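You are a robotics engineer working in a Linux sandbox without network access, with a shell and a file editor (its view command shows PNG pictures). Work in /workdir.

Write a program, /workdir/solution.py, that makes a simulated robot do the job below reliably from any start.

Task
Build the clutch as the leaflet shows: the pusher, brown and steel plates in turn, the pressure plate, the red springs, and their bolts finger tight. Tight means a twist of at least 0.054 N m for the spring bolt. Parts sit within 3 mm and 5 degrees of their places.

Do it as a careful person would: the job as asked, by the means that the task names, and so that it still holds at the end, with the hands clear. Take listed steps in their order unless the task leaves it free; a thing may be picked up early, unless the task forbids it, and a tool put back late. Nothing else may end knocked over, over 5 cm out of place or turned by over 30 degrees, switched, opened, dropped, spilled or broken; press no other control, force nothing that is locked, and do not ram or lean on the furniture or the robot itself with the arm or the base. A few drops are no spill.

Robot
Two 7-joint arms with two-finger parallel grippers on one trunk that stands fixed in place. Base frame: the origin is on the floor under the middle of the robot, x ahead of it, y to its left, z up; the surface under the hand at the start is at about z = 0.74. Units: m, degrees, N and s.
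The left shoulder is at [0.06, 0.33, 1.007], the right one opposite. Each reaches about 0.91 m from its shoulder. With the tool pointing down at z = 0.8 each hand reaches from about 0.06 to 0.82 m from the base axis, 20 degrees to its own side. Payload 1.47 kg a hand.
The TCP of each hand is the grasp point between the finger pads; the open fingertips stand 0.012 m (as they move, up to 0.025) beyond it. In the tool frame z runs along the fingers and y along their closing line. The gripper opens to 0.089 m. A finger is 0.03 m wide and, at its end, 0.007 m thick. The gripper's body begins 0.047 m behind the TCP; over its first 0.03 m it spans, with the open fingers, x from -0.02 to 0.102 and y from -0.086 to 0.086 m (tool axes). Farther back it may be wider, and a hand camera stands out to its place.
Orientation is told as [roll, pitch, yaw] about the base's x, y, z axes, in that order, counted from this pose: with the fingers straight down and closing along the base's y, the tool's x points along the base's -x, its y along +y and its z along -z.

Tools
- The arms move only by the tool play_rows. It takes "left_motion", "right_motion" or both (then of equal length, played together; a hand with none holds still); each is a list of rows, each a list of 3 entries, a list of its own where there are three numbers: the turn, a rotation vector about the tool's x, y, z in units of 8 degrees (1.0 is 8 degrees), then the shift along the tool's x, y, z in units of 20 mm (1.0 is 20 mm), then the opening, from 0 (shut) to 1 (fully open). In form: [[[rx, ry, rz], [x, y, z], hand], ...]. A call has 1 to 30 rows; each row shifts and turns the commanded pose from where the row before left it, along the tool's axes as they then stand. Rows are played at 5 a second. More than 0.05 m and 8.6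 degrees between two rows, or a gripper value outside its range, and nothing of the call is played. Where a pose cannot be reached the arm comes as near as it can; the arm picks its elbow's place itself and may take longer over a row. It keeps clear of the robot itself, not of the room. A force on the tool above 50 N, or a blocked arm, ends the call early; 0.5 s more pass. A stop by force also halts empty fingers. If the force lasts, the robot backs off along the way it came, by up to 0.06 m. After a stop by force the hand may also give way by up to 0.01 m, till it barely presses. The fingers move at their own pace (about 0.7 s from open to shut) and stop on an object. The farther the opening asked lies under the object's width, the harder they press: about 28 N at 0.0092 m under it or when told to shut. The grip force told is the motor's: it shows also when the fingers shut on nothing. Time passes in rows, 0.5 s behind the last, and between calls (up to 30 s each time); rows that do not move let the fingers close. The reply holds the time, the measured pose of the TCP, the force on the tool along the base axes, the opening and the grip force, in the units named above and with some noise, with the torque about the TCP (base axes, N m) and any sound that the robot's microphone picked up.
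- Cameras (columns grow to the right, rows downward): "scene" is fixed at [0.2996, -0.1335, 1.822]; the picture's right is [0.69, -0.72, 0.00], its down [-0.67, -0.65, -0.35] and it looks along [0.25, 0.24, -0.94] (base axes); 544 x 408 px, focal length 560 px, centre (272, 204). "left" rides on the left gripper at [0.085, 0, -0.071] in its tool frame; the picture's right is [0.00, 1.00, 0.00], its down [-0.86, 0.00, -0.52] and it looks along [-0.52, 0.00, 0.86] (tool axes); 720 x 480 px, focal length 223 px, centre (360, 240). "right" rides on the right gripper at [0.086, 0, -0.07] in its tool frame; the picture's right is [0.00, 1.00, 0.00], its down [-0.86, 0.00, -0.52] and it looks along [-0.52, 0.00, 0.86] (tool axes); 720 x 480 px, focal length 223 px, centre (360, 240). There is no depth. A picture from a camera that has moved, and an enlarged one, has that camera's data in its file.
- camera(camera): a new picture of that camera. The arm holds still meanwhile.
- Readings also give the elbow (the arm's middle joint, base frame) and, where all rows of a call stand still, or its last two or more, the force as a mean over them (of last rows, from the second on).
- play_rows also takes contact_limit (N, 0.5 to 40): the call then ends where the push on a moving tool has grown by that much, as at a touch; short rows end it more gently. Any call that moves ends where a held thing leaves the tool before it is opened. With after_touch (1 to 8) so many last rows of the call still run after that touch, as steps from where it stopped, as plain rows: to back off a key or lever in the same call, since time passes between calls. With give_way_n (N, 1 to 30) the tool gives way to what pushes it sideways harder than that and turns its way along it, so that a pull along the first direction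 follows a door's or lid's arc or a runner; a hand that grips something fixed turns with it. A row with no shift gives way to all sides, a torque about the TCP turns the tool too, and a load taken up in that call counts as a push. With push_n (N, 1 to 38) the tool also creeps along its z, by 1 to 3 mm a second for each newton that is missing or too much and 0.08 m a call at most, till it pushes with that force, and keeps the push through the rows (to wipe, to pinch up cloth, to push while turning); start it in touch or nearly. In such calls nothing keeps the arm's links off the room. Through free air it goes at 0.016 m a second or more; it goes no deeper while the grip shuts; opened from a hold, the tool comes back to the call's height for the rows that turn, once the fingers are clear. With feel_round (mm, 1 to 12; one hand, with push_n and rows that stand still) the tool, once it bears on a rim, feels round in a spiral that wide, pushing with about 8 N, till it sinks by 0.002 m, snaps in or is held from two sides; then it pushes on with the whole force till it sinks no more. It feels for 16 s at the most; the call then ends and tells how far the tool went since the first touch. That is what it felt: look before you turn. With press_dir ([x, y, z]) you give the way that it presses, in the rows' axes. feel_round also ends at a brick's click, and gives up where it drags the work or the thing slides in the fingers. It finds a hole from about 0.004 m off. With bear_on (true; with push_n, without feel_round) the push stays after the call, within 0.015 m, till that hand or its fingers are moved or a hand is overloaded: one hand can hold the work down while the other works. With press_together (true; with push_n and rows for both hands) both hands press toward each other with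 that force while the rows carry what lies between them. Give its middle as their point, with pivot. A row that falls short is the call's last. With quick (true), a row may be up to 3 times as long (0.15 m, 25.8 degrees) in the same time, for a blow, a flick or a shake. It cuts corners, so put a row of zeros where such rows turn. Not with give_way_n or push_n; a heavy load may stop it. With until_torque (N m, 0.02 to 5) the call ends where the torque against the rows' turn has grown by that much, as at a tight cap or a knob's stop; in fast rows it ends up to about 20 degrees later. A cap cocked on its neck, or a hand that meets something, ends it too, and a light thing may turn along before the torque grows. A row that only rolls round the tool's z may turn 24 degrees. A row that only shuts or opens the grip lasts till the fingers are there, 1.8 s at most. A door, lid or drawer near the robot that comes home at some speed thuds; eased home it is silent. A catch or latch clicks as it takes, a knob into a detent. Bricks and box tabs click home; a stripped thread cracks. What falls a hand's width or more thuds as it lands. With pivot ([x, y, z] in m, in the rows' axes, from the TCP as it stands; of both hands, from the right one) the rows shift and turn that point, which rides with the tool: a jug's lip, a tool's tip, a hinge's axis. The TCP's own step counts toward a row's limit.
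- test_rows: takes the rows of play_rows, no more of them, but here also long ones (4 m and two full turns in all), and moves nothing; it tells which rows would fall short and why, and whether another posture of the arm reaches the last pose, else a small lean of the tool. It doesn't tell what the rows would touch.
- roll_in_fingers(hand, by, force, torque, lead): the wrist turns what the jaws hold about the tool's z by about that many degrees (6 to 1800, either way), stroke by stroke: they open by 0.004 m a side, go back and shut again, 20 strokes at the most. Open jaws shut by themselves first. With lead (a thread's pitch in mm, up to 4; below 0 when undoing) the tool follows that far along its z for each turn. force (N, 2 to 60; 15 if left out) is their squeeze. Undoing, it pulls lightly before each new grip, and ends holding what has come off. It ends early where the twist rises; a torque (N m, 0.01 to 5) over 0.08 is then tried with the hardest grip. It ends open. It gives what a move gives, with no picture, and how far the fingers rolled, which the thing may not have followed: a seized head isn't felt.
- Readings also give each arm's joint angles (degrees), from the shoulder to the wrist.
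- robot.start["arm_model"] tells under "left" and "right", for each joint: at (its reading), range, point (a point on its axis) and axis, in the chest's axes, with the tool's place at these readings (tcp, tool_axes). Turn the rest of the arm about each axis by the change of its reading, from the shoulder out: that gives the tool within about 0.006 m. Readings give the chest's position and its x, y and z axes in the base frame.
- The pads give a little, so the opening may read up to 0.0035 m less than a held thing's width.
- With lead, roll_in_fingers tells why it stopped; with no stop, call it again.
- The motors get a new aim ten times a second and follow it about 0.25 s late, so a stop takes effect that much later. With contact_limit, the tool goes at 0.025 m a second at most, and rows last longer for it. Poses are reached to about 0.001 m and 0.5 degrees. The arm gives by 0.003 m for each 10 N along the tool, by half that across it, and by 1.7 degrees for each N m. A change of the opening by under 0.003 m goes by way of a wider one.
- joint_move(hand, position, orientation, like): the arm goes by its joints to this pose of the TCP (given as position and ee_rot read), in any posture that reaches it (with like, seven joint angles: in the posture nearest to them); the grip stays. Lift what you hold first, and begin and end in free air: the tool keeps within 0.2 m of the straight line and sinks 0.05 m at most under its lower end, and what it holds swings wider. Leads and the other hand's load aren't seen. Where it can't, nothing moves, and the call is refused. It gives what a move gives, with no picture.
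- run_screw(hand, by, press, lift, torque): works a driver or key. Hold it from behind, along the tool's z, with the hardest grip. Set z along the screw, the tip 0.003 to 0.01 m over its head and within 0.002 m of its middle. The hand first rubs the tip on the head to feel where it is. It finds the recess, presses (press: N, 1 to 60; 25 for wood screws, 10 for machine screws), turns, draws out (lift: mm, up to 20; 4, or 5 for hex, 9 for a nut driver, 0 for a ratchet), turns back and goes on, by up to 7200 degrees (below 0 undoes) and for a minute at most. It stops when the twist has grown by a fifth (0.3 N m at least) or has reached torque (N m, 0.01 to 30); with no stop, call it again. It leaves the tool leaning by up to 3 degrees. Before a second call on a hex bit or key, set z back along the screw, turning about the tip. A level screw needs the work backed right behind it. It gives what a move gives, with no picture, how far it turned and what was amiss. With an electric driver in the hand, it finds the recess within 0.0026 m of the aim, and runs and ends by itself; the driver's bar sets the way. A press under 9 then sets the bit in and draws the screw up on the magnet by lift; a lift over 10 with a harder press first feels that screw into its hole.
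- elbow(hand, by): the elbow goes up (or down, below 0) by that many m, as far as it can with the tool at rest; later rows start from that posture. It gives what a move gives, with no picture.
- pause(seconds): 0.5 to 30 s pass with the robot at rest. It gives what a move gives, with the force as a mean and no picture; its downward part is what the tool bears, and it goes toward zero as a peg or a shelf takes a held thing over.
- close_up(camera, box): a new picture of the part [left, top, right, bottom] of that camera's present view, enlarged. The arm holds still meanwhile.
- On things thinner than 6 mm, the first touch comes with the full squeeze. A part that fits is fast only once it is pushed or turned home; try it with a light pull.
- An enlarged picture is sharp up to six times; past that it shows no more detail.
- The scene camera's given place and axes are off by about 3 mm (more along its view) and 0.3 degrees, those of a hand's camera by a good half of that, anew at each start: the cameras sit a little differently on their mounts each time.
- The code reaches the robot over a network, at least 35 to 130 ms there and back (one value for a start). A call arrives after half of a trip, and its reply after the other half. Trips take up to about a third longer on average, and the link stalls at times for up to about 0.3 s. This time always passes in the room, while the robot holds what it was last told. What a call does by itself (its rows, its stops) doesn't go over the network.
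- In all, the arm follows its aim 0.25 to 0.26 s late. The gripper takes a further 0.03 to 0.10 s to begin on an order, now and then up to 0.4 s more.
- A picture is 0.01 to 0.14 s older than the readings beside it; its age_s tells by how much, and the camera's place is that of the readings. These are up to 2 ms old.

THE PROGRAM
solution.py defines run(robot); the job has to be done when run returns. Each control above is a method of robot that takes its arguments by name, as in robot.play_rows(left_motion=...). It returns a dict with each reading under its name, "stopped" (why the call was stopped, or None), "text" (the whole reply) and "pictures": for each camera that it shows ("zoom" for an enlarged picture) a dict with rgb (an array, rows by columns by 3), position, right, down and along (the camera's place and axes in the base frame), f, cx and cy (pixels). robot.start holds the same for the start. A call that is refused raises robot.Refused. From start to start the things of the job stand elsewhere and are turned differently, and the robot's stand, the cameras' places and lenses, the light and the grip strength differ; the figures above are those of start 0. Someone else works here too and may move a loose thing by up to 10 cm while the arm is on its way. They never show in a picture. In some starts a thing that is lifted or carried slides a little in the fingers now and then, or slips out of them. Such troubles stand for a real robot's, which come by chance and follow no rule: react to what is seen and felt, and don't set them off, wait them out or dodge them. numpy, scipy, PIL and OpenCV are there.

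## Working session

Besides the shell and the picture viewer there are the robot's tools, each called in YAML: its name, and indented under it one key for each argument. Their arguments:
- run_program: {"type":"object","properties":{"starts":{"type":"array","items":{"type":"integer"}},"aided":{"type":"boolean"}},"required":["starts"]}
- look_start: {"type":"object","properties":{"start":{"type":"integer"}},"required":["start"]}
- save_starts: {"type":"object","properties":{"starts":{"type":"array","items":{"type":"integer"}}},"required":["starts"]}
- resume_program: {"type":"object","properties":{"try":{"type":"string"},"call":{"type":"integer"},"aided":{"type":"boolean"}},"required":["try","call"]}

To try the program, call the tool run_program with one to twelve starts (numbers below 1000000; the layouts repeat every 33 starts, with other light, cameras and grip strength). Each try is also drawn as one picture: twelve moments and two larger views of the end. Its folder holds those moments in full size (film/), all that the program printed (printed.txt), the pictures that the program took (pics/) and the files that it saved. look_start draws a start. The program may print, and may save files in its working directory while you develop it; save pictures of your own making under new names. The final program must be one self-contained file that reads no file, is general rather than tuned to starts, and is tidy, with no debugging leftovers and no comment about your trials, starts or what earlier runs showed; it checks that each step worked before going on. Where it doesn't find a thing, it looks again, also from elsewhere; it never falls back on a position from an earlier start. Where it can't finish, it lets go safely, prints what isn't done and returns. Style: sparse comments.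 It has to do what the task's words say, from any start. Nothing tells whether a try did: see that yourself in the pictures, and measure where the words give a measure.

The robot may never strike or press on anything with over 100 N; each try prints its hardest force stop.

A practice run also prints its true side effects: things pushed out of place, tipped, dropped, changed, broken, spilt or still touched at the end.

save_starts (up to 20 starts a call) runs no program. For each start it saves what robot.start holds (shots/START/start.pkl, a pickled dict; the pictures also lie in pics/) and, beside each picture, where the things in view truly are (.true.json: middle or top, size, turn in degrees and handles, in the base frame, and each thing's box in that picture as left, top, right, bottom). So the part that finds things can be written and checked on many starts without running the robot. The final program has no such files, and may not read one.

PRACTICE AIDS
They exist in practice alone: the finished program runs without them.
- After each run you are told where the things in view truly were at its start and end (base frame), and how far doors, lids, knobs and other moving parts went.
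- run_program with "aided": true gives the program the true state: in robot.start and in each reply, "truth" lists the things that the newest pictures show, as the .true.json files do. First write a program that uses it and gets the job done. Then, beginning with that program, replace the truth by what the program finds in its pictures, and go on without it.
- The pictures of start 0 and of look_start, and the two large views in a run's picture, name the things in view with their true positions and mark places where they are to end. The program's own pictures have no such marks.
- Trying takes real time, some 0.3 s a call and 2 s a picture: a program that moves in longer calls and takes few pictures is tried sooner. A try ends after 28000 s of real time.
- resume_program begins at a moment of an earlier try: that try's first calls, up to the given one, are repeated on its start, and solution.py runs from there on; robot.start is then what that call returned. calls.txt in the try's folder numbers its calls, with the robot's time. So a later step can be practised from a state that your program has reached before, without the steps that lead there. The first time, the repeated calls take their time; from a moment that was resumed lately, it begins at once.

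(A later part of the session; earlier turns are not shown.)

```bash
cd /workdir; cat src/g_job.py; cat xt.py; cat tr.sh
```

```text
# ---------------------------------------------------------------- finding, fetching and passing parts

class Workshop:
    """Both arms and what they know of the table and of the clutch so far."""

    def __init__(self, robot):
        latest = dict(robot.start)
        self.arms = [Arm(robot, name, latest) for name in ("left", "right")]
        self.arms[0].other, self.arms[1].other = self.arms[::-1]
        self.table = self.basket = None
        self.stack, self.covered, self.sprung, self.bolted = FIRST_PLATE, False, [], []
        self.surveys = 0

    def nearest_arm(self, place):
        return min(self.arms, key=lambda arm: np.linalg.norm(place - arm.shoulder))

    def overview(self, arm):
        """Views from high above the arm's half of the table, from other places each time."""
        spots = [(0.45, 0.36), (0.7, 0.36), (0.7, 0.08)] if arm.side > 0 else [(0.7, -0.2), (0.45, -0.2), (0.45, 0.08)]
        shift = 0.03 * heading(100 * self.surveys) * (self.surveys > 0)
        R, views = pointing_down(180) @ turn(Y, 10), []
        width, height = arm.lens["rgb"].shape[1::-1]
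        for x, y in spots:
            arm.move(Pose(np.array([x, y, TABLE + 0.45]) + shift - R @ arm.camera.p, R))
            views.append(arm.picture((width / 4, 0, 3 * width / 4, height / 2)))
        arm.park()
        arm.table_hue = commonest_hue([view.image for view in views])
        for view in views:
            view.table_hue = arm.table_hue
        return views

    def survey(self):
        for arm in self.arms:
            arm.park()
        views = [view for arm in self.arms for view in self.overview(arm)]
        self.surveys += 1
        self.table = Survey(views)
        found = self.table.basket
        self.basket = found.rolled(180 * round((self.basket.yaw - found.yaw) / 180)) if self.basket else found

    def calibrate(self, arm):
        """Finds how the camera sits on the hand from views of the basket all round."""
        arm.other.park()
        centre, views = self.basket.at(73 * MM * Z), []
        for yaw, point, lean in ((160, (86, 0, 200), 0), (160, (50, 60, 110), 0), (160, (50, -60, 110), 0),
                                 (160, (0, 0, 110), 30), (250, (40, 0, 110), 0), (70, (40, 0, 110), 0), (70, (110, 0, 120), 0)):
            R = pointing_down(arm.outward(centre) + arm.side * yaw) @ turn(Y, lean)
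            arm.move(Pose(centre - R @ point * MM, R))
            views.append(arm.look(centre, 0.05))
        basket, camera = fit(views, HUB, self.basket, (4, 3, 2, 1.2, 0.7, 0.5), (5, 5, 0.1, 0.01, 0.01, 5), arm.camera)
        if support(views, HUB, basket) < 0.5:
            raise Trouble("the basket is not where it was")
        self.basket, arm.camera = basket, camera

    def view_basket(self, arm):
        """Looks down into the basket and renews its pose."""
        arm.other.park()
        centre, posts, spread = self.basket.at(73 * MM * Z), post_tops(self.bolted), (3, 3, 0.01, 0.01, 0.01, 3)
        R = arm.facing(centre)
        arm.travel(Pose(centre + 0.2 * Z - R @ arm.camera.p, R))
        view = arm.look(centre, 0.075)
        turns = [self.basket.rolled(yaw).R for yaw in range(-20, 21, 2)]
        rough = search([view], BASKET, turns, self.basket.at(BASKET.middle), (15, 15, 0), 1.2 * MM)
        guesses = [self.basket, fit([view], BASKET, rough, (2, 1, 0.6), spread)]
        fits = [fit([view], posts, guess, (1.5, 1, 0.5), spread) for guess in guesses]
        agreement, basket = max(((support([view], posts, pose), pose) for pose in fits), key=lambda option: option[0])
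        if agreement < 0.35:
            raise Trouble("the basket cannot be made out")
        self.basket = basket
        return view

    def confirm_basket(self, views):
        if support(views, BASKET, self.basket, 0.8 * MM) < 0.22:
            raise Trouble("the basket is not where it was")

    def relief(self, without=None):
        table, basket = self.table, self.basket
        pegs = BASKET_PEGS + [(0, 0, 57, self.stack)] + [(*POSTS[k], 8.5, SPRING_SEAT + 26) for k in self.sprung]
        pegs += [(*POSTS[k], r, BOLT_SEAT + top) for k in self.bolted for r, top in ((9.5, 16), (6, 24))]
        things = [(basket, BASE_BLOCKS, pegs)] + [(basket.shifted(self.stack * MM * Z), [], COVER_PEGS)] * self.covered
        things += [(pose, LEAFLET_BLOCKS, []) for pose in table.leaflets] + [(pose, TRAY_BLOCKS, []) for pose in table.trays]
        things += [(pose, RACK_BLOCKS, RACK_PEGS) for pose in table.racks]
        for part in table.loose:
            if part is not without:
                shape = part.shapes[0]
                pegs = COVER_PEGS if shape is COVER else RING_PEGS if shape.period else [(0, 0, 13, 12)]
                things.append((flat(*part.place), [], pegs))
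        return Relief(np.array([0.6, basket.p[1]]), things)

    def viewpoints(self, arm, place, radius, relief):
        """Tool poses that show a place from three sides that are well apart and not blocked."""
        hand, options = hand_points(arm.opening), []
        for sight in 0.375 * heading(np.arange(0, 360, 30) + 37 * self.surveys) + 0.927 * Z:
            hidden = relief.risk(place + sight * np.arange(0.008, 0.25, 0.004)[:, None]) > 1
            for R in (arm.facing(place, lean) for lean in (10, 20, 30, 40, 0)):
                tool = Pose(place + 0.25 * sight - R @ arm.camera.p, R)
                in_frame = 3.5 * radius - 0.28 < (sight @ R)[0] < 0.66 - 2 * radius
                if in_frame and tool.p[0] > 0.25 and arm.effort(tool) < 2 and not relief.risk(tool.at(hand) - 0.01 * Z):
                    options.append((sight, tool, 0.3 if hidden else 1))
                    break
        chosen = max(combinations(options, 3), default=(), key=lambda three: np.prod([weight for *_, weight in three])
                     * np.linalg.norm(np.cross(three[1][0] - three[0][0], three[2][0] - three[0][0])).round(3))
        return [tool for _, tool, _ in chosen] if len(options) > 3 else []

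    def views_of(self, place, radius, relief):
        nearest, views = self.nearest_arm(place), []
        for arm in (nearest, nearest.other):
            for tool in () if views else self.viewpoints(arm, place, radius, relief):
                arm.other.park()
                arm.move(*([tool] if views else arm.way_to(tool)))
                views.append(arm.look(place, radius))
        return views

    def examine(self, part):
        """Takes a close look at a loose part; tells whether it is there."""
        plate = part.shapes[0].period
        views = self.views_of(part.place, 0.075 if plate else 0.03, self.relief(part))
        if not views:
            return False
        agreement, shape, pose = (recognise_plate(views, part.shapes[0], part.place, part.pose.axis if part.pose else Z)
                                  if plate else recognise_part(views, part.shapes, part.place))
        if agreement < (0.3 if plate else 0.4):
            return False
        part.shapes, part.place, part.pose = [shape], pose.at(shape.middle), pose
        if plate:
            self.table.trays = [fit(views, TRAY, tray, (2, 1.2, 0.7), (2, 2, 0.01, 0.01, 0.01, 1)) for tray in self.table.trays]
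        return True

    def look_on_basket(self, shape):
        """Looks for a part that has fallen onto the basket, to be fetched next."""
        views = self.views_of(self.basket.at((self.stack + 15) * MM * Z), 0.135 if shape.period else 0.07, self.relief())
        agreement, _, pose = recognise_fallen(views, shape, self.basket, self.stack)
        if agreement > (0.33 if shape.period else 0.35):
            self.table.loose.insert(0, Loose([shape], pose.at(shape.middle), pose))

    def plan_grasp(self, part, placing):
        """The best arm and grasp; `placing(arm, load)` is what it then takes to place the part."""
        shape, relief, hands, options = part.shapes[0], self.relief(part), {}, []
        for grasp in grasps(shape, part.pose):
            efforts = [(arm.effort(grasp.tool), arm) for arm in self.arms]
            if min(effort for effort, _ in efforts) < np.inf:
                if grasp.width not in hands:
                    hands[grasp.width] = hand_points(grasp.width + 2 * FINGER_GAP, grasp.width)
                cost = grasp.cost + relief.risk(grasp.tool.at(hands[grasp.width]))
                options += [(cost + effort, arm, grasp) for effort, arm in efforts if cost + effort < np.inf]
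        best, failed = [], []
        for cost, arm, grasp in sorted(options, key=lambda option: option[0]):
            if len(best) < 40 or cost < best[-1][0]:
                load = load_of(shape, grasp.tool.inverse() @ part.pose, grasp.width, grasp.end)
                onward = placing(arm, load) if grasp.end else np.inf
                best.append((cost + min(onward, 10), arm, replace(grasp, end=grasp.end if onward < 10 else 0)))
                best = sorted(best, key=lambda option: option[0])[:40]
        for _, arm, grasp in best:
            if all(other is not arm or np.linalg.norm(R - grasp.tool.R) > 0.3 for other, R in failed):
                arm.other.park()
                if arm.would_reach(grasp.tool):
                    return arm, grasp
                failed.append((arm, grasp.tool.R))
        return None

    def pick_up(self, part, arm, grasp):
        shape, tool = part.shapes[0], grasp.tool
        arm.opening = grasp.width + 2 * FINGER_GAP
        arm.travel(tool.backed(0.032))
        view = arm.look(part.place, shape.radius + 0.01)
        seen = fit([view], shape, part.pose, (1, 0.6), (0.7, 0.7, 0.5, 1, 1, 1))
        if support([view], shape, seen) < 0.2:
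            raise Trouble(f"the {shape.name} is no longer where it was")
        if arm.slide(tool, tool.axis, 6 * MM) > 1.5 * MM:
            arm.withdraw(-tool.axis, 0.02)
            raise Trouble(f"the fingers met something beside the {shape.name}")
        arm.settle(tool, 0.6 * MM, 3)
        if shape.period and 0 < part.pose.local(tool.at(TIP * Z))[2] < 2 * MM:
            arm.play([flat(0, 0, 0)] * 4, push_n=3)
        arm.take(shape, part.pose, grasp.width, grasp.end)
        self.table.loose.remove(part)
        arm.withdraw(part.pose.axis if part.pose.tilt < 15 else Z, 0.02)

    def drag(self, part):
        """Rakes a small part that offers no hold into the open with an edge of the shut fingertips."""
        relief, hand, options = self.relief(part), hand_points(0), []
        body = part.pose.at(part.shapes[0].edges[:, 0])
        around_it = np.concatenate([circle(r, 0, 36)[:, 0] for r in (8, 13, 18, 23)]) * MM + part.place
        for way in heading(np.arange(0, 360, 20)):
            blocked = sum(min(9, relief.risk(body + (ahead * way + 3 * Z) * MM)) for ahead in (7, 14))
            crowded = 30 * np.mean(relief.ground(around_it + 16 * MM * way)[:, 2] > part.place[2] - 4 * MM)
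            tops = [points[points[:, 2] > points[:, 2].max() - 0.7 * MM].mean(0)
                    for points in (body, body[(body - part.place) @ way > 0])]
            for top, arm, yaw, lean in product(tops, self.arms, range(0, 360, 90), (10, 25, 40, 55)):
                R = turn(np.cross(Z, way), lean) @ pointing_down(bearing(way) + yaw)
                edge = np.r_[np.sign((way @ R)[:2].round(1)) * [15 * MM, 7 * MM], TIP]
                tool = Pose(top - 1.5 * MM * way - R @ edge, R)
                if arm.effort(tool) < np.inf:
                    swept = np.concatenate([tool.at(hand) + (ahead * way - 3 * Z) * MM for ahead in (0, 10, 20)])
                    cost = blocked + crowded + (top - part.place) @ way / (10 * MM) + relief.risk(swept)
                    options.append((cost + arm.effort(tool), arm, tool, way))
        cost, arm, tool, way = min(options, key=lambda option: option[0], default=(np.inf,) * 4)
        if cost == np.inf:
            raise Trouble(f"the {part.shapes[0].name} cannot be reached")
        arm.other.park()
        arm.opening = 0
        arm.travel(tool.shifted(0.012 * Z))
        arm.slide(tool.shifted(-3 * MM * Z), -Z, 3 * MM, limit=2)
        arm.play([Pose(tool.R.T @ way * 2.5 * MM, np.eye(3))] * 8, push_n=2.5, press_dir=(-tool.R[2]).tolist())
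        arm.withdraw(Z, 0.025)
        part.place = part.place + 14 * MM * way

    def shake_down(self, part):
        """Turns a ring that hangs on the splines or on the wall to and fro with the open fingertips, so that it drops."""
        arm, sweep = self.nearest_arm(part.place), part.shapes[0].period / 40
        arm.other.park()
        arm.opening = FULLY_OPEN
        touch = Pose(self.basket.p * [1, 1, 0] + (part.place[2] + OPEN_TIP) * Z, arm.facing(part.place))
        arm.travel(touch.backed(0.05))
        arm.settle(touch.backed(0.04))
        if arm.slide(touch.backed(-6 * MM), -Z, limit=3) < 0.016:
            arm.play([flat(0, 0, 1.2 * MM)] + [flat(0, 0, 0, way * 3 * sweep) for way in np.repeat([1, -1, -1, 1], 8)])
        arm.withdraw(Z, 0.04)

    def in_sight(self, shape):
        """How many parts of a kind are about; a plate counts only where it is seen to lie flat."""
        return sum(not shape.period or self.examine(part) and part.pose.tilt < 10
                   for part in self.table.loose if shape in part.shapes)

    def fetch(self, shape, placing, left):
        """Picks up a part and returns the arm that holds it; with fewer than `left` in sight, one is missing."""
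        if left and self.in_sight(shape) < left:
            self.look_on_basket(shape)
            self.table.loose += [part for part in self.table.faint if shape in part.shapes][:4]
        holdless = []
        for _ in range(16):
            if part := next((part for part in self.table.loose if shape in part.shapes and part not in holdless), None):
                if not self.examine(part):
                    self.table.loose.remove(part)
                elif shape in part.shapes and (plan := self.plan_grasp(part, placing)):
                    arm, grasp = plan
                    self.pick_up(part, arm, grasp)
                    if grasp.end:
                        return arm
                    self.put_down(arm)
                elif shape.period and np.linalg.norm(self.basket.local(part.place)[:2]) < 0.02:
                    self.shake_down(part)
                    raise Trouble(f"the {shape.name} was caught in the basket")
                elif shape in part.shapes:
                    holdless.append(part)
            elif holdless and not shape.period:
                self.drag(holdless.pop())
            else:
                break
        raise Trouble(f"no {shape.name} could be found and reached")

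    def measure_load(self, arm, views):
        """Finds how a part now lies in the fingers."""
        load, tool = arm.load, arm.pose
        find = follow_plate if load.shape.period else follow_part
        agreement, pose = find(views, load.shape, tool, tool @ load.pose)
        if agreement < 0.25:
            raise Trouble(f"the {load.shape.name} cannot be made out in the fingers")
        load.pose = tool.inverse() @ pose

    def plan_meeting(self, giver, reach):
        """Poses for both hands in which the other one, at `reach` from the free end, can take a part over."""
        taker, load, options = giver.other, giver.load, []
        place = np.array([0.46, self.basket.p[1] - np.copysign(0.14, self.basket.p[1]), TABLE + 0.25])
        face = end_face(load.shape, load.pose, -load.end)
        for lean in (90, 70, 50):
            R = turn(X, -taker.side * lean) @ pointing_down(180)
            taking = Pose(place - R @ (TIP * Z), R)
            for roll in range(0, 360, 15):
                giving = taking @ (face.rolled(roll) @ reach).inverse()
                if giving.tilt > 85 and np.linalg.norm(giving.at(giver.camera.p) - taking.at(taker.camera.p)) > 0.12:
                    options.append((giver.effort(giving) + taker.effort(taking), giving, taking))
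        for effort, giving, taking in sorted(options, key=lambda option: option[0])[:12]:
            if effort < np.inf and giver.would_reach(giving):
                return giving, taking
        raise Trouble("the hands cannot meet")

    def hand_over(self, giver):
        """Passes a small part to the other hand, which takes it squarely by its free end."""
        taker, shape = giver.other, giver.load.shape
        end, width, _, depth = next(grip for grip in shape.grips if grip[0] != giver.load.end)
        taker.park()
        giving, taking = self.plan_meeting(giver, end_grasp(depth))
        giver.travel(giving)
        taker.opening = width * MM + 2 * FINGER_GAP
        taker.move(taking.backed(0.12), taking.backed(0.035))
        middle = (giver.pose @ giver.load.pose).at(shape.middle)
        self.measure_load(giver, [arm.look(middle, 0.025) for arm in self.arms])

        part = giver.pose @ giver.load.pose
        face = end_face(shape, part, end)
        gap = min(face.local(giver.pose.at([(x, 0, TIP) for x in (-15 * MM, 15 * MM)]))[:, 2] / -MM)
        aim = face @ end_grasp(min(depth, gap - 2.5))
        taking = Pose(aim.p, swing(taking.axis, aim.axis) @ taking.R)
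        taker.settle(taking.backed((depth + 4) * MM), 0.8 * MM)
        if taker.slide(taking, taking.axis) > 1.5 * MM:
            taker.withdraw(-taking.axis, 0.03)
            raise Trouble("the hands did not meet")
        taker.settle(taking)
        taker.take(shape, part, width * MM, end)
        giver.release(2 * FINGER_GAP)
        giver.withdraw(-giver.pose.axis, 0.02)
        giver.move(giver.pose.backed(0.08))
        giver.park()
        return taker

    def free_spot(self, arm):
        """A tool pose that has the load just over a free place on a tray or on the table, and that place."""
        load, relief, options = arm.load, self.relief(), []
        if load.shape.period:
            spots = [tray.at(np.array([x, y, 20]) * MM) for tray in self.table.trays for x, y in product((-70, 70), repeat=2)]
            room, yaws = 60, range(-90, 91, 30)
        else:
            spots = relief.ground(np.array(list(product(np.arange(0.37, 0.66, 0.02), self.basket.p[1] + np.arange(-0.3, 0.31, 0.02)))))
            spots, room, yaws = spots[spots[:, 2] < TABLE + 0.01], 34, (0,)
        area = np.concatenate([circle(r, 4, 36)[:, 0] for r in range(room, 0, -6)]) * MM
        hand = hand_points(load.width + 2 * FINGER_GAP)
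        for spot, yaw, most in product(spots, yaws, (0.7, 1.05) if load.shape.period else (0,)):
            R = turn(Z, yaw) @ arm.facing(spot)
            level = rotvec_of(swing(R @ load.pose.axis, Z))
            R = spin(unit(level) * min(most, np.linalg.norm(level))) @ R
            middle, lowest = R @ load.pose.at(load.shape.middle), (np.r_[load.body, hand] @ R[2]).min()
            tool = Pose(spot - [middle[0], middle[1], lowest - 1.5 * MM], R)
            cost = arm.effort(tool) + min(8, relief.risk(spot + area)) + relief.risk(tool.at(hand) + 2 * MM * Z)
            cost += (middle[2] - lowest) / (4 * MM) + 20 * (between(R @ load.pose.axis, Z) > 80)
            options.append((cost + 2 * np.linalg.norm(tool.p - arm.pose.p), tool, spot))
        cost, tool, spot = min(options, key=lambda option: option[0], default=(np.inf, None, None))
        if cost == np.inf:
            raise Trouble(f"there is no room for the {load.shape.name}")
        return tool, spot

    def put_down(self, arm):
        shape, (tool, spot) = arm.load.shape, self.free_spot(arm)
        arm.other.park()
        arm.travel(tool.shifted(0.04 * Z))
        arm.slide(tool.shifted(-0.04 * Z) if shape is COVER else tool, -Z, 5 * MM, limit=3)
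        arm.release(2 * FINGER_GAP)
        arm.withdraw(-tool.axis, 0.03)
        self.table.loose.insert(0, Loose([shape], spot + (3 if shape.period else 10) * MM * Z))

    def clear_hands(self):
        """Leaves both hands empty and parked, as far as that goes."""
        for arm in sorted(self.arms, key=lambda arm: arm.load is not None):
            for _ in range(2):
                try:
                    if arm.load:
                        self.put_down(arm)
                    arm.opening = min(max(arm.opening, arm.width + 2 * FINGER_GAP), FULLY_OPEN)
                    arm.park()
                    break
                except Trouble as trouble:
                    print(f"While clearing the {arm.name} hand: {trouble}")


# ---- dev tracing
import pickle,time,os,sys,traceback,resource
_T={'tag':'','n':0,'last':None}
_log=open('trace.txt','w',buffering=1)
def ps(P): return f"{(P.p*1e3).round(1)} y{P.yaw:.1f} t{P.tilt:.1f}"
def _f(x):
    if isinstance(x,Pose): return ps(x)
    if isinstance(x,Shape): return x.name
    if isinstance(x,Arm): return x.name
    if isinstance(x,Loose): return f"{[s.name for s in x.shapes]}@{(x.place*1e3).round(0)}"
    if isinstance(x,Load): return f'L({x.shape.name} e{x.end})'
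    if isinstance(x,Grasp): return f"G(end{x.end} {ps(x.tool)} c{x.cost:.1f})"
    if isinstance(x,(tuple,list)): return '('+', '.join(_f(y) for y in x)+')' if len(x)<8 else '[..]'
    if isinstance(x,View): return f"v{getattr(x,'n','')}"
    if isinstance(x,(float,np.floating)): return f"{x:.4g}"
    if isinstance(x,np.ndarray): return str(x.round(3)) if x.size<4 else 'M'
    if callable(x) or isinstance(x,(Workshop,Clutch)): return ''
    return str(x)
def tr(*a):
    print(f"{_T['last']['t'] if _T['last'] else 0:7.1f} c{_T['n']} cpu{time.process_time():.0f}",*a,file=_log)
def _wrap(cls,name,extra=None,tag=False):
    f=getattr(cls,name) if cls else globals()[name]
    def g(*a,**k):
        if tag: _T['tag']=name; tr('>',name,*[_f(x) for x in a])
        try: r=f(*a,**k)
        except Trouble as e: tr('!',name,e); raise
        tr(' ',name,*[_f(x) for x in a],'->',_f(r),extra(*a) if extra else ''); return r
    if cls: setattr(cls,name,g)
    else: globals()[name]=g
_call=Arm.call
def _c(self,tool,**k):
    _T['last']=self.latest; _T['n']+=1; r=_call(self,tool,**k)
    if r.get('stopped') and tool!='close_up': tr('   stop',self.name,r['stopped'][:110],r.get(self.name+'_wrist_force'))
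    odd=[x for x in r if not x.startswith(('left_','right_','chest','text','truth','pictures','stopped')) and x!='t' and 'allow a turn' not in x]
    if odd and tool!='close_up': tr('   note',self.name,tool,{x[:70]:str(r[x])[:60] for x in odd})
    return r
Arm.call=_c
_pf=open('log.pkl','wb'); _pic=Arm.picture; _T['v']=0
def _p(self,box):
    v=_pic(self,box); p=dict(self.latest['pictures']['zoom']); p['rgb']=cv2.imencode('.jpg',p['rgb'],[cv2.IMWRITE_JPEG_QUALITY,93,cv2.IMWRITE_JPEG_SAMPLING_FACTOR,cv2.IMWRITE_JPEG_SAMPLING_FACTOR_444])[1]; v.n=_T['v']; _T['v']+=1
    pickle.dump(dict(tag=_T['tag'],hand=self.name,pic=p,hands=[(T.p,T.R,o) for T,o in v.hands],camera=(self.camera.p,self.camera.R),hue=self.table_hue,t=self.latest['t'],truth=self.latest.get('truth')),_pf); _pf.flush(); return v
Arm.picture=_p
_sup=support
def support(views,shape,pose,*a,**k):
    s=_sup(views,shape,pose,*a,**k)
    if sys._getframe(1).f_code.co_name not in ('refine','follow_plate','follow_part','<genexpr>'): tr('     sup',sys._getframe(1).f_code.co_name,_f(views),shape.name,ps(pose),f"{s:.2f}")
    return s
_wrap(View,'share')
for n in ('recognise_part','recognise_plate','recognise_fallen'): _wrap(None,n)
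for n in ('examine','pick_up','hand_over','put_down','look_on_basket','drag','shake_down'): _wrap(Workshop,n,tag=True)
_wrap(Workshop,'survey',lambda s:ps(s.basket)+' T'+_f(s.table.trays)+' R'+_f(s.table.racks)+' '+' '.join(f"{l.shapes[0].name[:3]}{(l.place*1e3).round().astype(int).tolist()}" for l in s.table.loose),True)
_wrap(Workshop,'calibrate',lambda s,a:str((a.camera.p*1e3).round(1)),True)
for n in ('plan_grasp','plan_meeting'): _wrap(Workshop,n)
_wrap(Workshop,'measure_load',lambda s,a,v:ps(a.load.pose)+f' sup {_sup(v,a.load.shape,a.pose@a.load.pose):.2f}')
_wrap(Workshop,'view_basket',lambda s,a:ps(s.basket),True)
for n in ('insert_plate','insert_part','tighten','plate_is_seated','pusher_is_seated','spring_shows'): _wrap(Clutch,n,tag=True)
for n in ('bolt_height','bring_watcher','lower_part'): _wrap(Clutch,n)
_wrap(Clutch,'check_plate',tag=True)
_sl=Arm.slide
def _s(self,end,way,*a,**k):
    r=_sl(self,end,way,*a,**k)
    if r>1.2*MM: tr('   short',self.name,f'{r*1e3:.1f}',ps(self.pose))
    return r
Arm.slide=_s
_wrap(Arm,'take',lambda a,*_:f"w{a.width*1e3:.1f}")
_wrap(Arm,'release',lambda a,*_:f"tool {ps(a.pose)} w{a.width*1e3:.1f}")
_wrap(Arm,'jump',lambda a,*_:str(a.latest[a.name+'_joint angles']))
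_wr=Arm.would_reach
def _w(self,t):
    _T['n']+=1; r=_wr(self,t)
    if not r: tr('   would not reach',self.name,ps(t))
    return r
Arm.would_reach=_w
_at=Clutch.attempt
def _a(self,name,step,left):
    tr('=====',name,left,f'rss{resource.getrusage(0).ru_maxrss//1024}'); return _at(self,name,step,left)
Clutch.attempt=_a
#!/bin/bash
# tr.sh run pattern
grep -v "allow a turn[^,]*, [^,]*$" runs/$1/trace.txt | grep -E "$2" | sed 's/cpu[0-9]* *//; s/  */ /g' | cut -c1-${3:-170}
```

```bash
cd /workdir; cat src/b_shapes.py
```

```text
# ---------------------------------------------------------------- shapes
# An edge point is [place, tangent, side from which it shows]; drawings are in mm.

def circle(radius, z, count=32, centre=(0, 0), wall=0, face=0):
    out = heading((np.arange(count) + 0.5) * 360 / count)
    return np.stack([radius * out + [*centre, z], np.cross(Z, out), wall * out + face * Z], 1)


def line(a, b, count=3, side=(0, 0, 0)):
    a, b = np.array(a, float), np.array(b, float)
    return np.array([[a + (b - a) * (i + 0.5) / count, unit(b - a), side] for i in range(count)])


def rectangle(x0, x1, y0, y1, z):
    corners = [(x0, y0, z), (x1, y0, z), (x1, y1, z), (x0, y1, z)]
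    return np.concatenate([line(a, b, int(np.linalg.norm(np.subtract(a, b)) / 6) + 1)
                           for a, b in zip(corners, corners[1:] + corners[:1])])


def around(count, *edges, first=0):
    one = np.concatenate(edges)
    return np.concatenate([one @ turn(Z, first + i * 360 / count).T for i in range(count)])


def sector(edges, start, end):
    return edges[(bearing(edges[:, 0].T) - start) % 360 < end - start]


class Shape:
    """Sharp edges, round sides (r, z0, z1) and the cylinders (x, y, r, z0, z1) that hide them.

    A plate's outline repeats after `period` degrees. Each of the `grips` is an end (1 is the top), the width there,
    and from where to where the pads may bear, counted from that end; the first one of an end is its best.
    """

    def __init__(self, name, edges, rounds=(), solids=(), period=None, grips=()):
        self.edges = np.concatenate(edges) * np.array([MM, 1, 1])[:, None]
        self.rounds = np.array(rounds, float).reshape(-1, 3) * MM
        self.solids = np.array([(0, 0, *r) for r in rounds] + list(solids), float).reshape(-1, 5) * MM
        self.name, self.period, self.grips = name, period, grips
        self.length = self.edges[:, 0, 2].max()
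        self.middle = Z * (self.edges[:, 0, 2].min() + self.length) / 2
        self.radius = np.linalg.norm(self.edges[:, 0] - self.middle, axis=1).max()

    def outline(self, eye):
        """Edge points and tangents that show from a place given in the shape's frame."""
        facing = np.einsum("ij,ij->i", self.edges[:, 2], eye - self.edges[:, 0]) >= 0
        points, tangents = [self.edges[facing, 0]], [self.edges[facing, 1]]
        off = np.hypot(eye[0], eye[1])
        for r, z0, z1 in self.rounds[self.rounds[:, 0] < off]:
            sides = r * heading(bearing(eye) + np.array([-1, 1]) * np.degrees(np.arccos(r / off)))
            count = int((z1 - z0) * off / np.linalg.norm(eye) / (1.4 * MM))
            heights = z0 + (z1 - z0) * (np.arange(count) + 0.5) / max(count, 1)
            points.append((sides[:, None] + heights[:, None] * Z).reshape(-1, 3))
            tangents.append(np.tile(Z, (2 * count, 1)))
        points, tangents = np.concatenate(points), np.concatenate(tangents)
        shown = ~self.hides(points, eye)
        return points[shown], tangents[shown]

    def hides(self, points, eye, skin=0.15 * MM):
        x, y, r, z0, z1 = self.solids.T[:, :, None]
        px, py, pz = points[:, 0] - x, points[:, 1] - y, points[:, 2]
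        dx, dy, dz = (eye - points).T + 1e-9
        a, b = dx * dx + dy * dy, px * dx + py * dy
        root = np.sqrt(np.maximum(b * b - a * (px * px + py * py - (r - skin) ** 2), 0))
        low, high = (z0 + skin - pz) / dz, (z1 - skin - pz) / dz
        enter = np.maximum((-b - root) / a, np.minimum(low, high)).clip(0)
        return (enter < np.minimum((-b + root) / a, np.maximum(low, high))).any(0)


FIRST_PLATE, PUSHER_SEAT, SPRING_SEAT, BOLT_SEAT = 43.5, 45.5, 70, 82
SHAFT_TOP, HUB_TOP, WALL_TOP, POST_TOP = 57, 66, 70, 96
POSTS = [tuple(25.46 * heading(45 + 90 * k)[:2]) for k in range(4)]
POST_SOLIDS = [(*p, 5, 42, POST_TOP - 0.6) for p in POSTS]


def post_tops(bolted=()):
    return Shape("posts", [circle(9.5, POST_TOP + 1.6, 32, p) if k in bolted else circle(3, POST_TOP - 0.6, 20, p)
                           for k, p in enumerate(POSTS)], solids=POST_SOLIDS)


HUB = Shape("hub", [circle(3, POST_TOP - 0.6, 20, p) for p in POSTS]
            + [circle(35.85, HUB_TOP, 48), circle(40, HUB_TOP, 48), circle(7.5, SHAFT_TOP, 16)], solids=POST_SOLIDS)
BORE = Shape("bore", [circle(3.7, SHAFT_TOP - 1, 20)])
WALL_EDGES = around(8, sector(circle(61, WALL_TOP - 1, 80), 9, 36))
WALL = Shape("wall", [WALL_EDGES])
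BASKET = Shape("basket", [rectangle(-82, 82, -72, 72, 11), WALL_EDGES], solids=[(0, 0, 68, 11, 36), (0, 0, 60, 36, 68)])

BROWN = Shape("brown plate",
              [circle(44.5, 3, 64),
               around(8, sector(circle(54.5, 3, 80), 9, 36), line((60.1, -5, 3), (60.1, 5, 3)),
                      line((55, 6.35, 3), (59.5, 6.35, 3), 2), line((55, -6.35, 3), (59.5, -6.35, 3), 2))],
              period=45)
STEEL = Shape("steel plate",
              [circle(54.4, 1.5, 72),
               around(12, sector(circle(44.6, 1.5, 96), 8, 22), line((42.1, -3.5, 1.5), (42.1, 3.5, 1.5)),
                      line((42.4, 4.5, 1.5), (44.2, 4.5, 1.5), 1), line((42.4, -4.5, 1.5), (44.2, -4.5, 1.5), 1))],
              period=30)
COVER = Shape("pressure plate",
              [circle(54.5, 0, 48), circle(54.5, 4, 48), circle(47.5, 10, 40), circle(10.8, 22.7, 16)]
              + [circle(5.8, z, 14, p) for p in POSTS for z in (0, 10)],
              [(10.8, 10, 22.7)], [(0, 0, 54.5, 0, 4), (0, 0, 47.5, 4, 10)], period=90, grips=[(1, 22, 1, 8.7)])
RIMS = [Shape("rim", [circle(54.5, z, 64)]) for z in (23, 10)]

BOLT = Shape("bolt", [circle(2.5, 0.2, 12), circle(9.5, 14, 36), circle(9.5, 15.6, 36), circle(5.2, 23.2, 20)],
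             [(2.9, 0.5, 14), (9.5, 14, 15.6), (5.3, 15.6, 23.2)],
             grips=[(1, 11.2, 0, 6.7), (-1, 5.8, 0, 11.5), (1, 19, 7.5, 13)])
PUSHER = Shape("pusher", [circle(3.1, 0.2, 14), circle(8.5, 12, 36), circle(8.5, 20, 36), circle(7.5, 21, 32)],
               [(3.5, 0.6, 12), (8.5, 12, 20)], grips=[(1, 17, 0.5, 6.2), (-1, 7, 0, 10), (1, 17, 1, 11)])
SPRING = Shape("spring", [circle(8.5, 0, 36), circle(8.5, 26, 36), circle(5.75, 0, 24, face=-1), circle(5.75, 26, 24, face=1)],
               [(8.5, 0, 26)], grips=[(1, 17, 0, 11.5), (-1, 17, 0, 11.5)])

# Blocks are (x0, x1, y0, y1, top) and pegs (x, y, radius, top).
TRAY_BLOCKS = [(-138, 138, -138, 138, 8)] + [(-133, 133, y - 4, y + 4, 20) for y in (-100, -40, 40, 100)]
RACK_BLOCKS = [(-50, 50, -83, 83, 8), (18, 50, -83, 83, 25), (-50, -30, -14, 14, 25)]
RACK_PEGS = [(-10, y, 4.5, 16) for y in (-63, -21, 21, 63)]
LEAFLET_BLOCKS = [(x, 250, -212, 212, 1.8 * (x + 1)) for x in range(0, 150)]
BASE_BLOCKS = [(-82, 82, -72, 72, 12)]
BASKET_PEGS = ([(0, 0, 68, 36), (0, 0, 8.5, HUB_TOP + 1)] + [(*p, 5, POST_TOP) for p in POSTS]
               + [(*r * heading(a)[:2], 2.2, top) for r, top in ((38, HUB_TOP), (58.8, WALL_TOP)) for a in range(0, 360, 3)])
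COVER_PEGS = [(0, 0, 52, 12), (0, 0, 11, 23)]
RING_PEGS = [(*51 * heading(a)[:2], 10, 3) for a in range(0, 360, 10)]
LEAFLET = Shape("leaflet", [line((1, -200, 1), (1, 200, 1), 200)])
TRAY = Shape("tray", [rectangle(*block) for block in TRAY_BLOCKS])
RACK = Shape("rack", [rectangle(*block) for block in RACK_BLOCKS] + [circle(r, z, 8, (x, y)) for x, y, r, z in RACK_PEGS]
             + [circle(3.1, 25, 8, (34, y)) for y in (-62, -21, 21, 62)] + [circle(4, 25, 8, (-40, 0))])

HAND_BOXES = np.array([[[-20, -58, -60], [20, 58, -43]], [[-35, -52, -100], [35, 52, -47]], [[-52, -30, -110], [0, 30, -60]],
                       [[65, -18, -105], [112, 18, -60]], [[-48, -48, -260], [48, 48, -100]]]) * MM


def finger_boxes(opening):
    """Lower and upper corners, in the tool frame, of the boxes that make up both fingers."""
    boxes = np.array([[[-15, 0, -40], [15, 7, 0]], [[-8, 0, -40], [8, 13.3, -8]], [[-15, 0, -60], [15, 19, -40]]]) * MM
    tip = (np.sqrt(55 ** 2 - (opening / MM / 2 - 9) ** 2) - 29.7) * MM
    boxes = boxes + [0, opening / 2, tip]
    return np.concatenate([boxes, np.sort(boxes * [1, -1, 1], 1)])


def hand_points(*openings):
    """Points over the surface of the hand, with its fingers at each of these openings."""
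    clouds = []
    for boxes, spacing in [(finger_boxes(opening), 4 * MM) for opening in openings] + [(HAND_BOXES, 16 * MM)]:
        for low, high in boxes:
            ticks = [np.linspace(a, b, int((b - a) / spacing) + 2) for a, b in zip(low, high)]
            points = np.stack(np.meshgrid(*ticks), -1).reshape(-1, 3)
            clouds.append(points[((points == low) | (points == high)).any(1)])
    return np.concatenate(clouds)
```

```bash
cd /workdir; cat x11.py; echo ------; cat x12.py; echo -----; cat x9.py; echo ----; cat dev.py | head -60; cat p1.py | head -40; ls runs | tail -8
```

```text
# ---- dev: pusher variants, plans for all small parts, forced drags
_rel=Arm.release
def run(robot):
    C=Clutch(robot); shop=C.shop
    C.attempt('survey',C.prepare,0)
    k=int(shop.arms[0].lens['f']*1000)%2; up=(4,8)[k]; tr('VARIANT',up)
    def rel(self,gap):
        load=self.load
        def show(w):
            P=self.pose@load.pose; T=self.pose; d=P.p-C.seat(0)
            tr('PUSH',w,self.name,'tip in tool axes',(d@T.R*1e3).round(2),'axis',np.degrees(P.axis@T.R)[:2].round(2),np.degrees(Z@T.R)[:2].round(2),'held',(load.pose.p*1e3).round(1),'yaw',round(wrap(T.yaw-shop.basket.yaw,90),1),'off',(d*1e3).round(2),'w',round(self.width*1e3,1),self.latest[self.name+'_wrist_force'])
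        if gap==1.6*MM: show('before')
        _rel(self,gap)
        if gap==1.6*MM: show('after')
    Arm.release=rel
    def pusher(left):
        if not (left and C.pusher_is_seated(C.near_arm)):
            if not C.pusher_is_seated(C.insert_part(PUSHER,left,None,SHAFT_TOP+up+3,SHAFT_TOP+up)): raise Trouble('pusher not seated')
    def few(name,step,left,n=2):
        for tried in range(n):
            try:
                if tried: shop.survey()
                step(left if tried else 0); return True
            except Trouble as e: print(name,e); shop.clear_hands()
    print('pusher',up,few('pusher',pusher,1))
    hard=[]
    for part in [p for p in shop.table.loose if not p.shapes[0].period]:
        try:
            if shop.examine(part):
                plan=shop.plan_grasp(part,partial(C.placing,C.seat(POST_TOP+55,0)))
                if not plan or not plan[1].end: hard.append(part)
        except Trouble as e: print('plan',e); shop.clear_hands()
    print('parts',[p.shapes[0].name[:3] for p in shop.table.loose if not p.shapes[0].period],'hard',[_f(p) for p in hard])
    for part in hard[:2]:
        try:
            a=part.place; shop.drag(part); ok=shop.examine(part); plan=ok and shop.plan_grasp(part,partial(C.placing,C.seat(POST_TOP+55,0)))
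            print('dragged',part.shapes[0].name,ok,((part.place-a)*1e3).round(),_f(plan))
        except Trouble as e: print('drag',e); shop.clear_hands()
    shop.clear_hands()
------


def run(robot):
    robot.start.setdefault("pictures",{})
    for n in ("left","right"): robot.start["pictures"][n]=robot.camera(camera=n)["pictures"][n]
    W=Workshop(robot); a=W.arms[0]; a.camera=Pose(np.array([0.08338777467440113, 0.00026397189710054267, -0.06887179610845388]),np.array([[0.00032217068818972606, -0.8568267417854972, -0.5156043354814772], [0.9999983275035763, -0.0006522151655557844, 0.0017086852921512185], [-0.0018003322186382533, -0.5156040236233868, 0.8568250986212274]]))
    for d in (0,0,0.0003,-.0003):
        centre=np.array([.527+d,.06,.813]); R=a.facing(centre); T=Pose(centre+.2*Z-R@a.camera.p,R)
        a.move(*a.way_to(T)); e=a.pose.inverse()@T
        print(d,(e.p*1e3).round(1),np.degrees(rotvec_of(e.R)).round(2),a.latest['left_joint angles'],a.latest['left_ee_rot'])
        a.move(*a.way_up(a.pose)); a.jump(a.rest)
-----


# ---- dev: far bolt first, then deliberate drops
def _drop(arm,shop,dx,dy):
    t=Pose(shop.basket.at(np.array([dx,dy,0])*MM),arm.pose.R); c=arm.pose.R@arm.load.pose.p
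    arm.travel(Pose(np.r_[(t.p-c)[:2],TRAVEL_HEIGHT],t.R)); name=arm.load.shape.name; arm.release(20*MM); arm.call('pause',seconds=1); raise Trouble(f'dev drop {name} {dx} {dy}')
def run(robot):
    C=Clutch(robot); shop=C.shop
    C.attempt('survey',C.prepare,0)
    seed=int(abs(shop.basket.p[0])*1e5); rng=np.random.default_rng(seed)
    def far(left):
        shop.table.loose.sort(key=lambda p:-p.place[0])
        far=[p for p in shop.table.loose if BOLT in p.shapes][0]
        if far.place[0]<.75 : return
        shop.table.loose=[p for p in shop.table.loose if p is far or BOLT not in p.shapes or p.place[0]<.74]
        keep=[p for p in shop.table.loose if p is not far and BOLT in p.shapes]
        for p in keep: p.shapes=[PUSHER]
        arm=shop.fetch(BOLT,partial(C.placing,C.seat(POST_TOP+55,0)),0)
        tr('GOT BOLT'); shop.put_down(arm); shop.survey()
    C.attempt('far bolt',far,0)
    f=shop.fetch; todo={BROWN:1,STEEL:1,COVER:2}
    def fetch(shape,*a):
        arm=f(shape,*a)
        if todo.get(shape):
            todo[shape]-=1; r=rng.uniform(45,85) if shape is COVER and todo[shape] else rng.uniform(10,70); _drop(arm,shop,*(r*heading(rng.uniform(0,360)))[:2])
        return arm
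    shop.fetch=fetch
    for shape,left in ((BROWN,4),(STEEL,3)):
        C.attempt(shape.name,partial(C.plate,shape),left)
    shop.stack=60
    C.attempt('cover',lambda left: shop.put_down(shop.fetch(COVER,partial(C.placing,C.seat(POST_TOP)),left)),1)
    shop.clear_hands()
----
from lib import *
from dv import sheet
import time,pickle
def loadlog(run,pick=None):
    f=open(f'/workdir/runs/{run}/log.pkl','rb'); L=[]
    try:
        while 1:
            e=pickle.load(f); L+=e if isinstance(e,list) else [e]
    except (EOFError,pickle.UnpicklingError): pass
    return L
def mk(e):
    p=dict(e['pic']); p['rgb']=cv2.imdecode(p['rgb'],1)
    hands=[(Pose(a,b),o) for a,b,o in e['hands']] if 'hands' in e else [(Pose(*e['pose']),e.get('opening',.089))]
    hue=e.get('hue'); return View(p,Pose(*e['camera']),hands,np.array([.23,-.35],np.float32) if hue is None else hue)
def draw(v,items=(),crop=None,scale=1):
    im=np.ascontiguousarray(v.image[...,::-1].astype(np.uint8))
    if scale!=1: im=cv2.resize(im,None,fx=scale,fy=scale,interpolation=cv2.INTER_CUBIC)
    for sh,P in items:
        for u in (v.project(v.outline(sh,P)[0])+.5)*scale-.5: cv2.circle(im,(int(u[0]*16),int(u[1]*16)),18,(0,255,0),-1,cv2.LINE_AA,4)
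    if crop:
        u=(v.project(items[0][1].at(items[0][0].middle))*scale).astype(int).clip(0,np.array(im.shape[1::-1])); im=cv2.copyMakeBorder(im,*[crop]*4,cv2.BORDER_CONSTANT)[u[1]:u[1]+2*crop,u[0]:u[0]+2*crop]
    return im
def ps(P): return f"{(P.p*1e3).round(1)} yaw {P.yaw:.1f} tilt {P.tilt:.1f}"
def survey_views(run):
    L=[e for e in loadlog(run) if e['tag']=='survey'][:6]; V=[mk(e) for e in L]
    for h in ('left','right'):
        hue=commonest_hue([v.image for v,e in zip(V,L) if e['hand']==h])
        for v,e in zip(V,L):
            if e['hand']==h: v.table_hue=hue
    return V
from dev import *
import sys,os
class Fake:
    Refused=KeyError
    def __init__(s,n): s.start=pickle.load(open(f'shots/{n}/start.pkl','rb'))
def shop_for(run):
    n=int(run.split('start')[1])%33; C=Clutch(Fake(n)); W=C.shop; f=f'v/S_{run}.pkl'
    if not os.path.exists(f): pickle.dump(Survey(survey_views(run)),open(f,'wb'))
    S=pickle.load(open(f,'rb')); by={s.name:s for s in (BROWN,STEEL,COVER,BOLT,PUSHER,SPRING)}
    for l in S.loose: l.shapes=[by[s.name] for s in l.shapes]
    S.loose=[l for l in S.loose if abs(l.place[1]-S.basket.p[1])<.41]
    W.table=S; W.basket=S.basket
    for a in W.arms: a.would_reach=lambda t:True; a.park=lambda:None
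    return C,W
034_start701
034_start703
034_start707
034_start711
034_start720
034_start723
034_start724
035_start697
```

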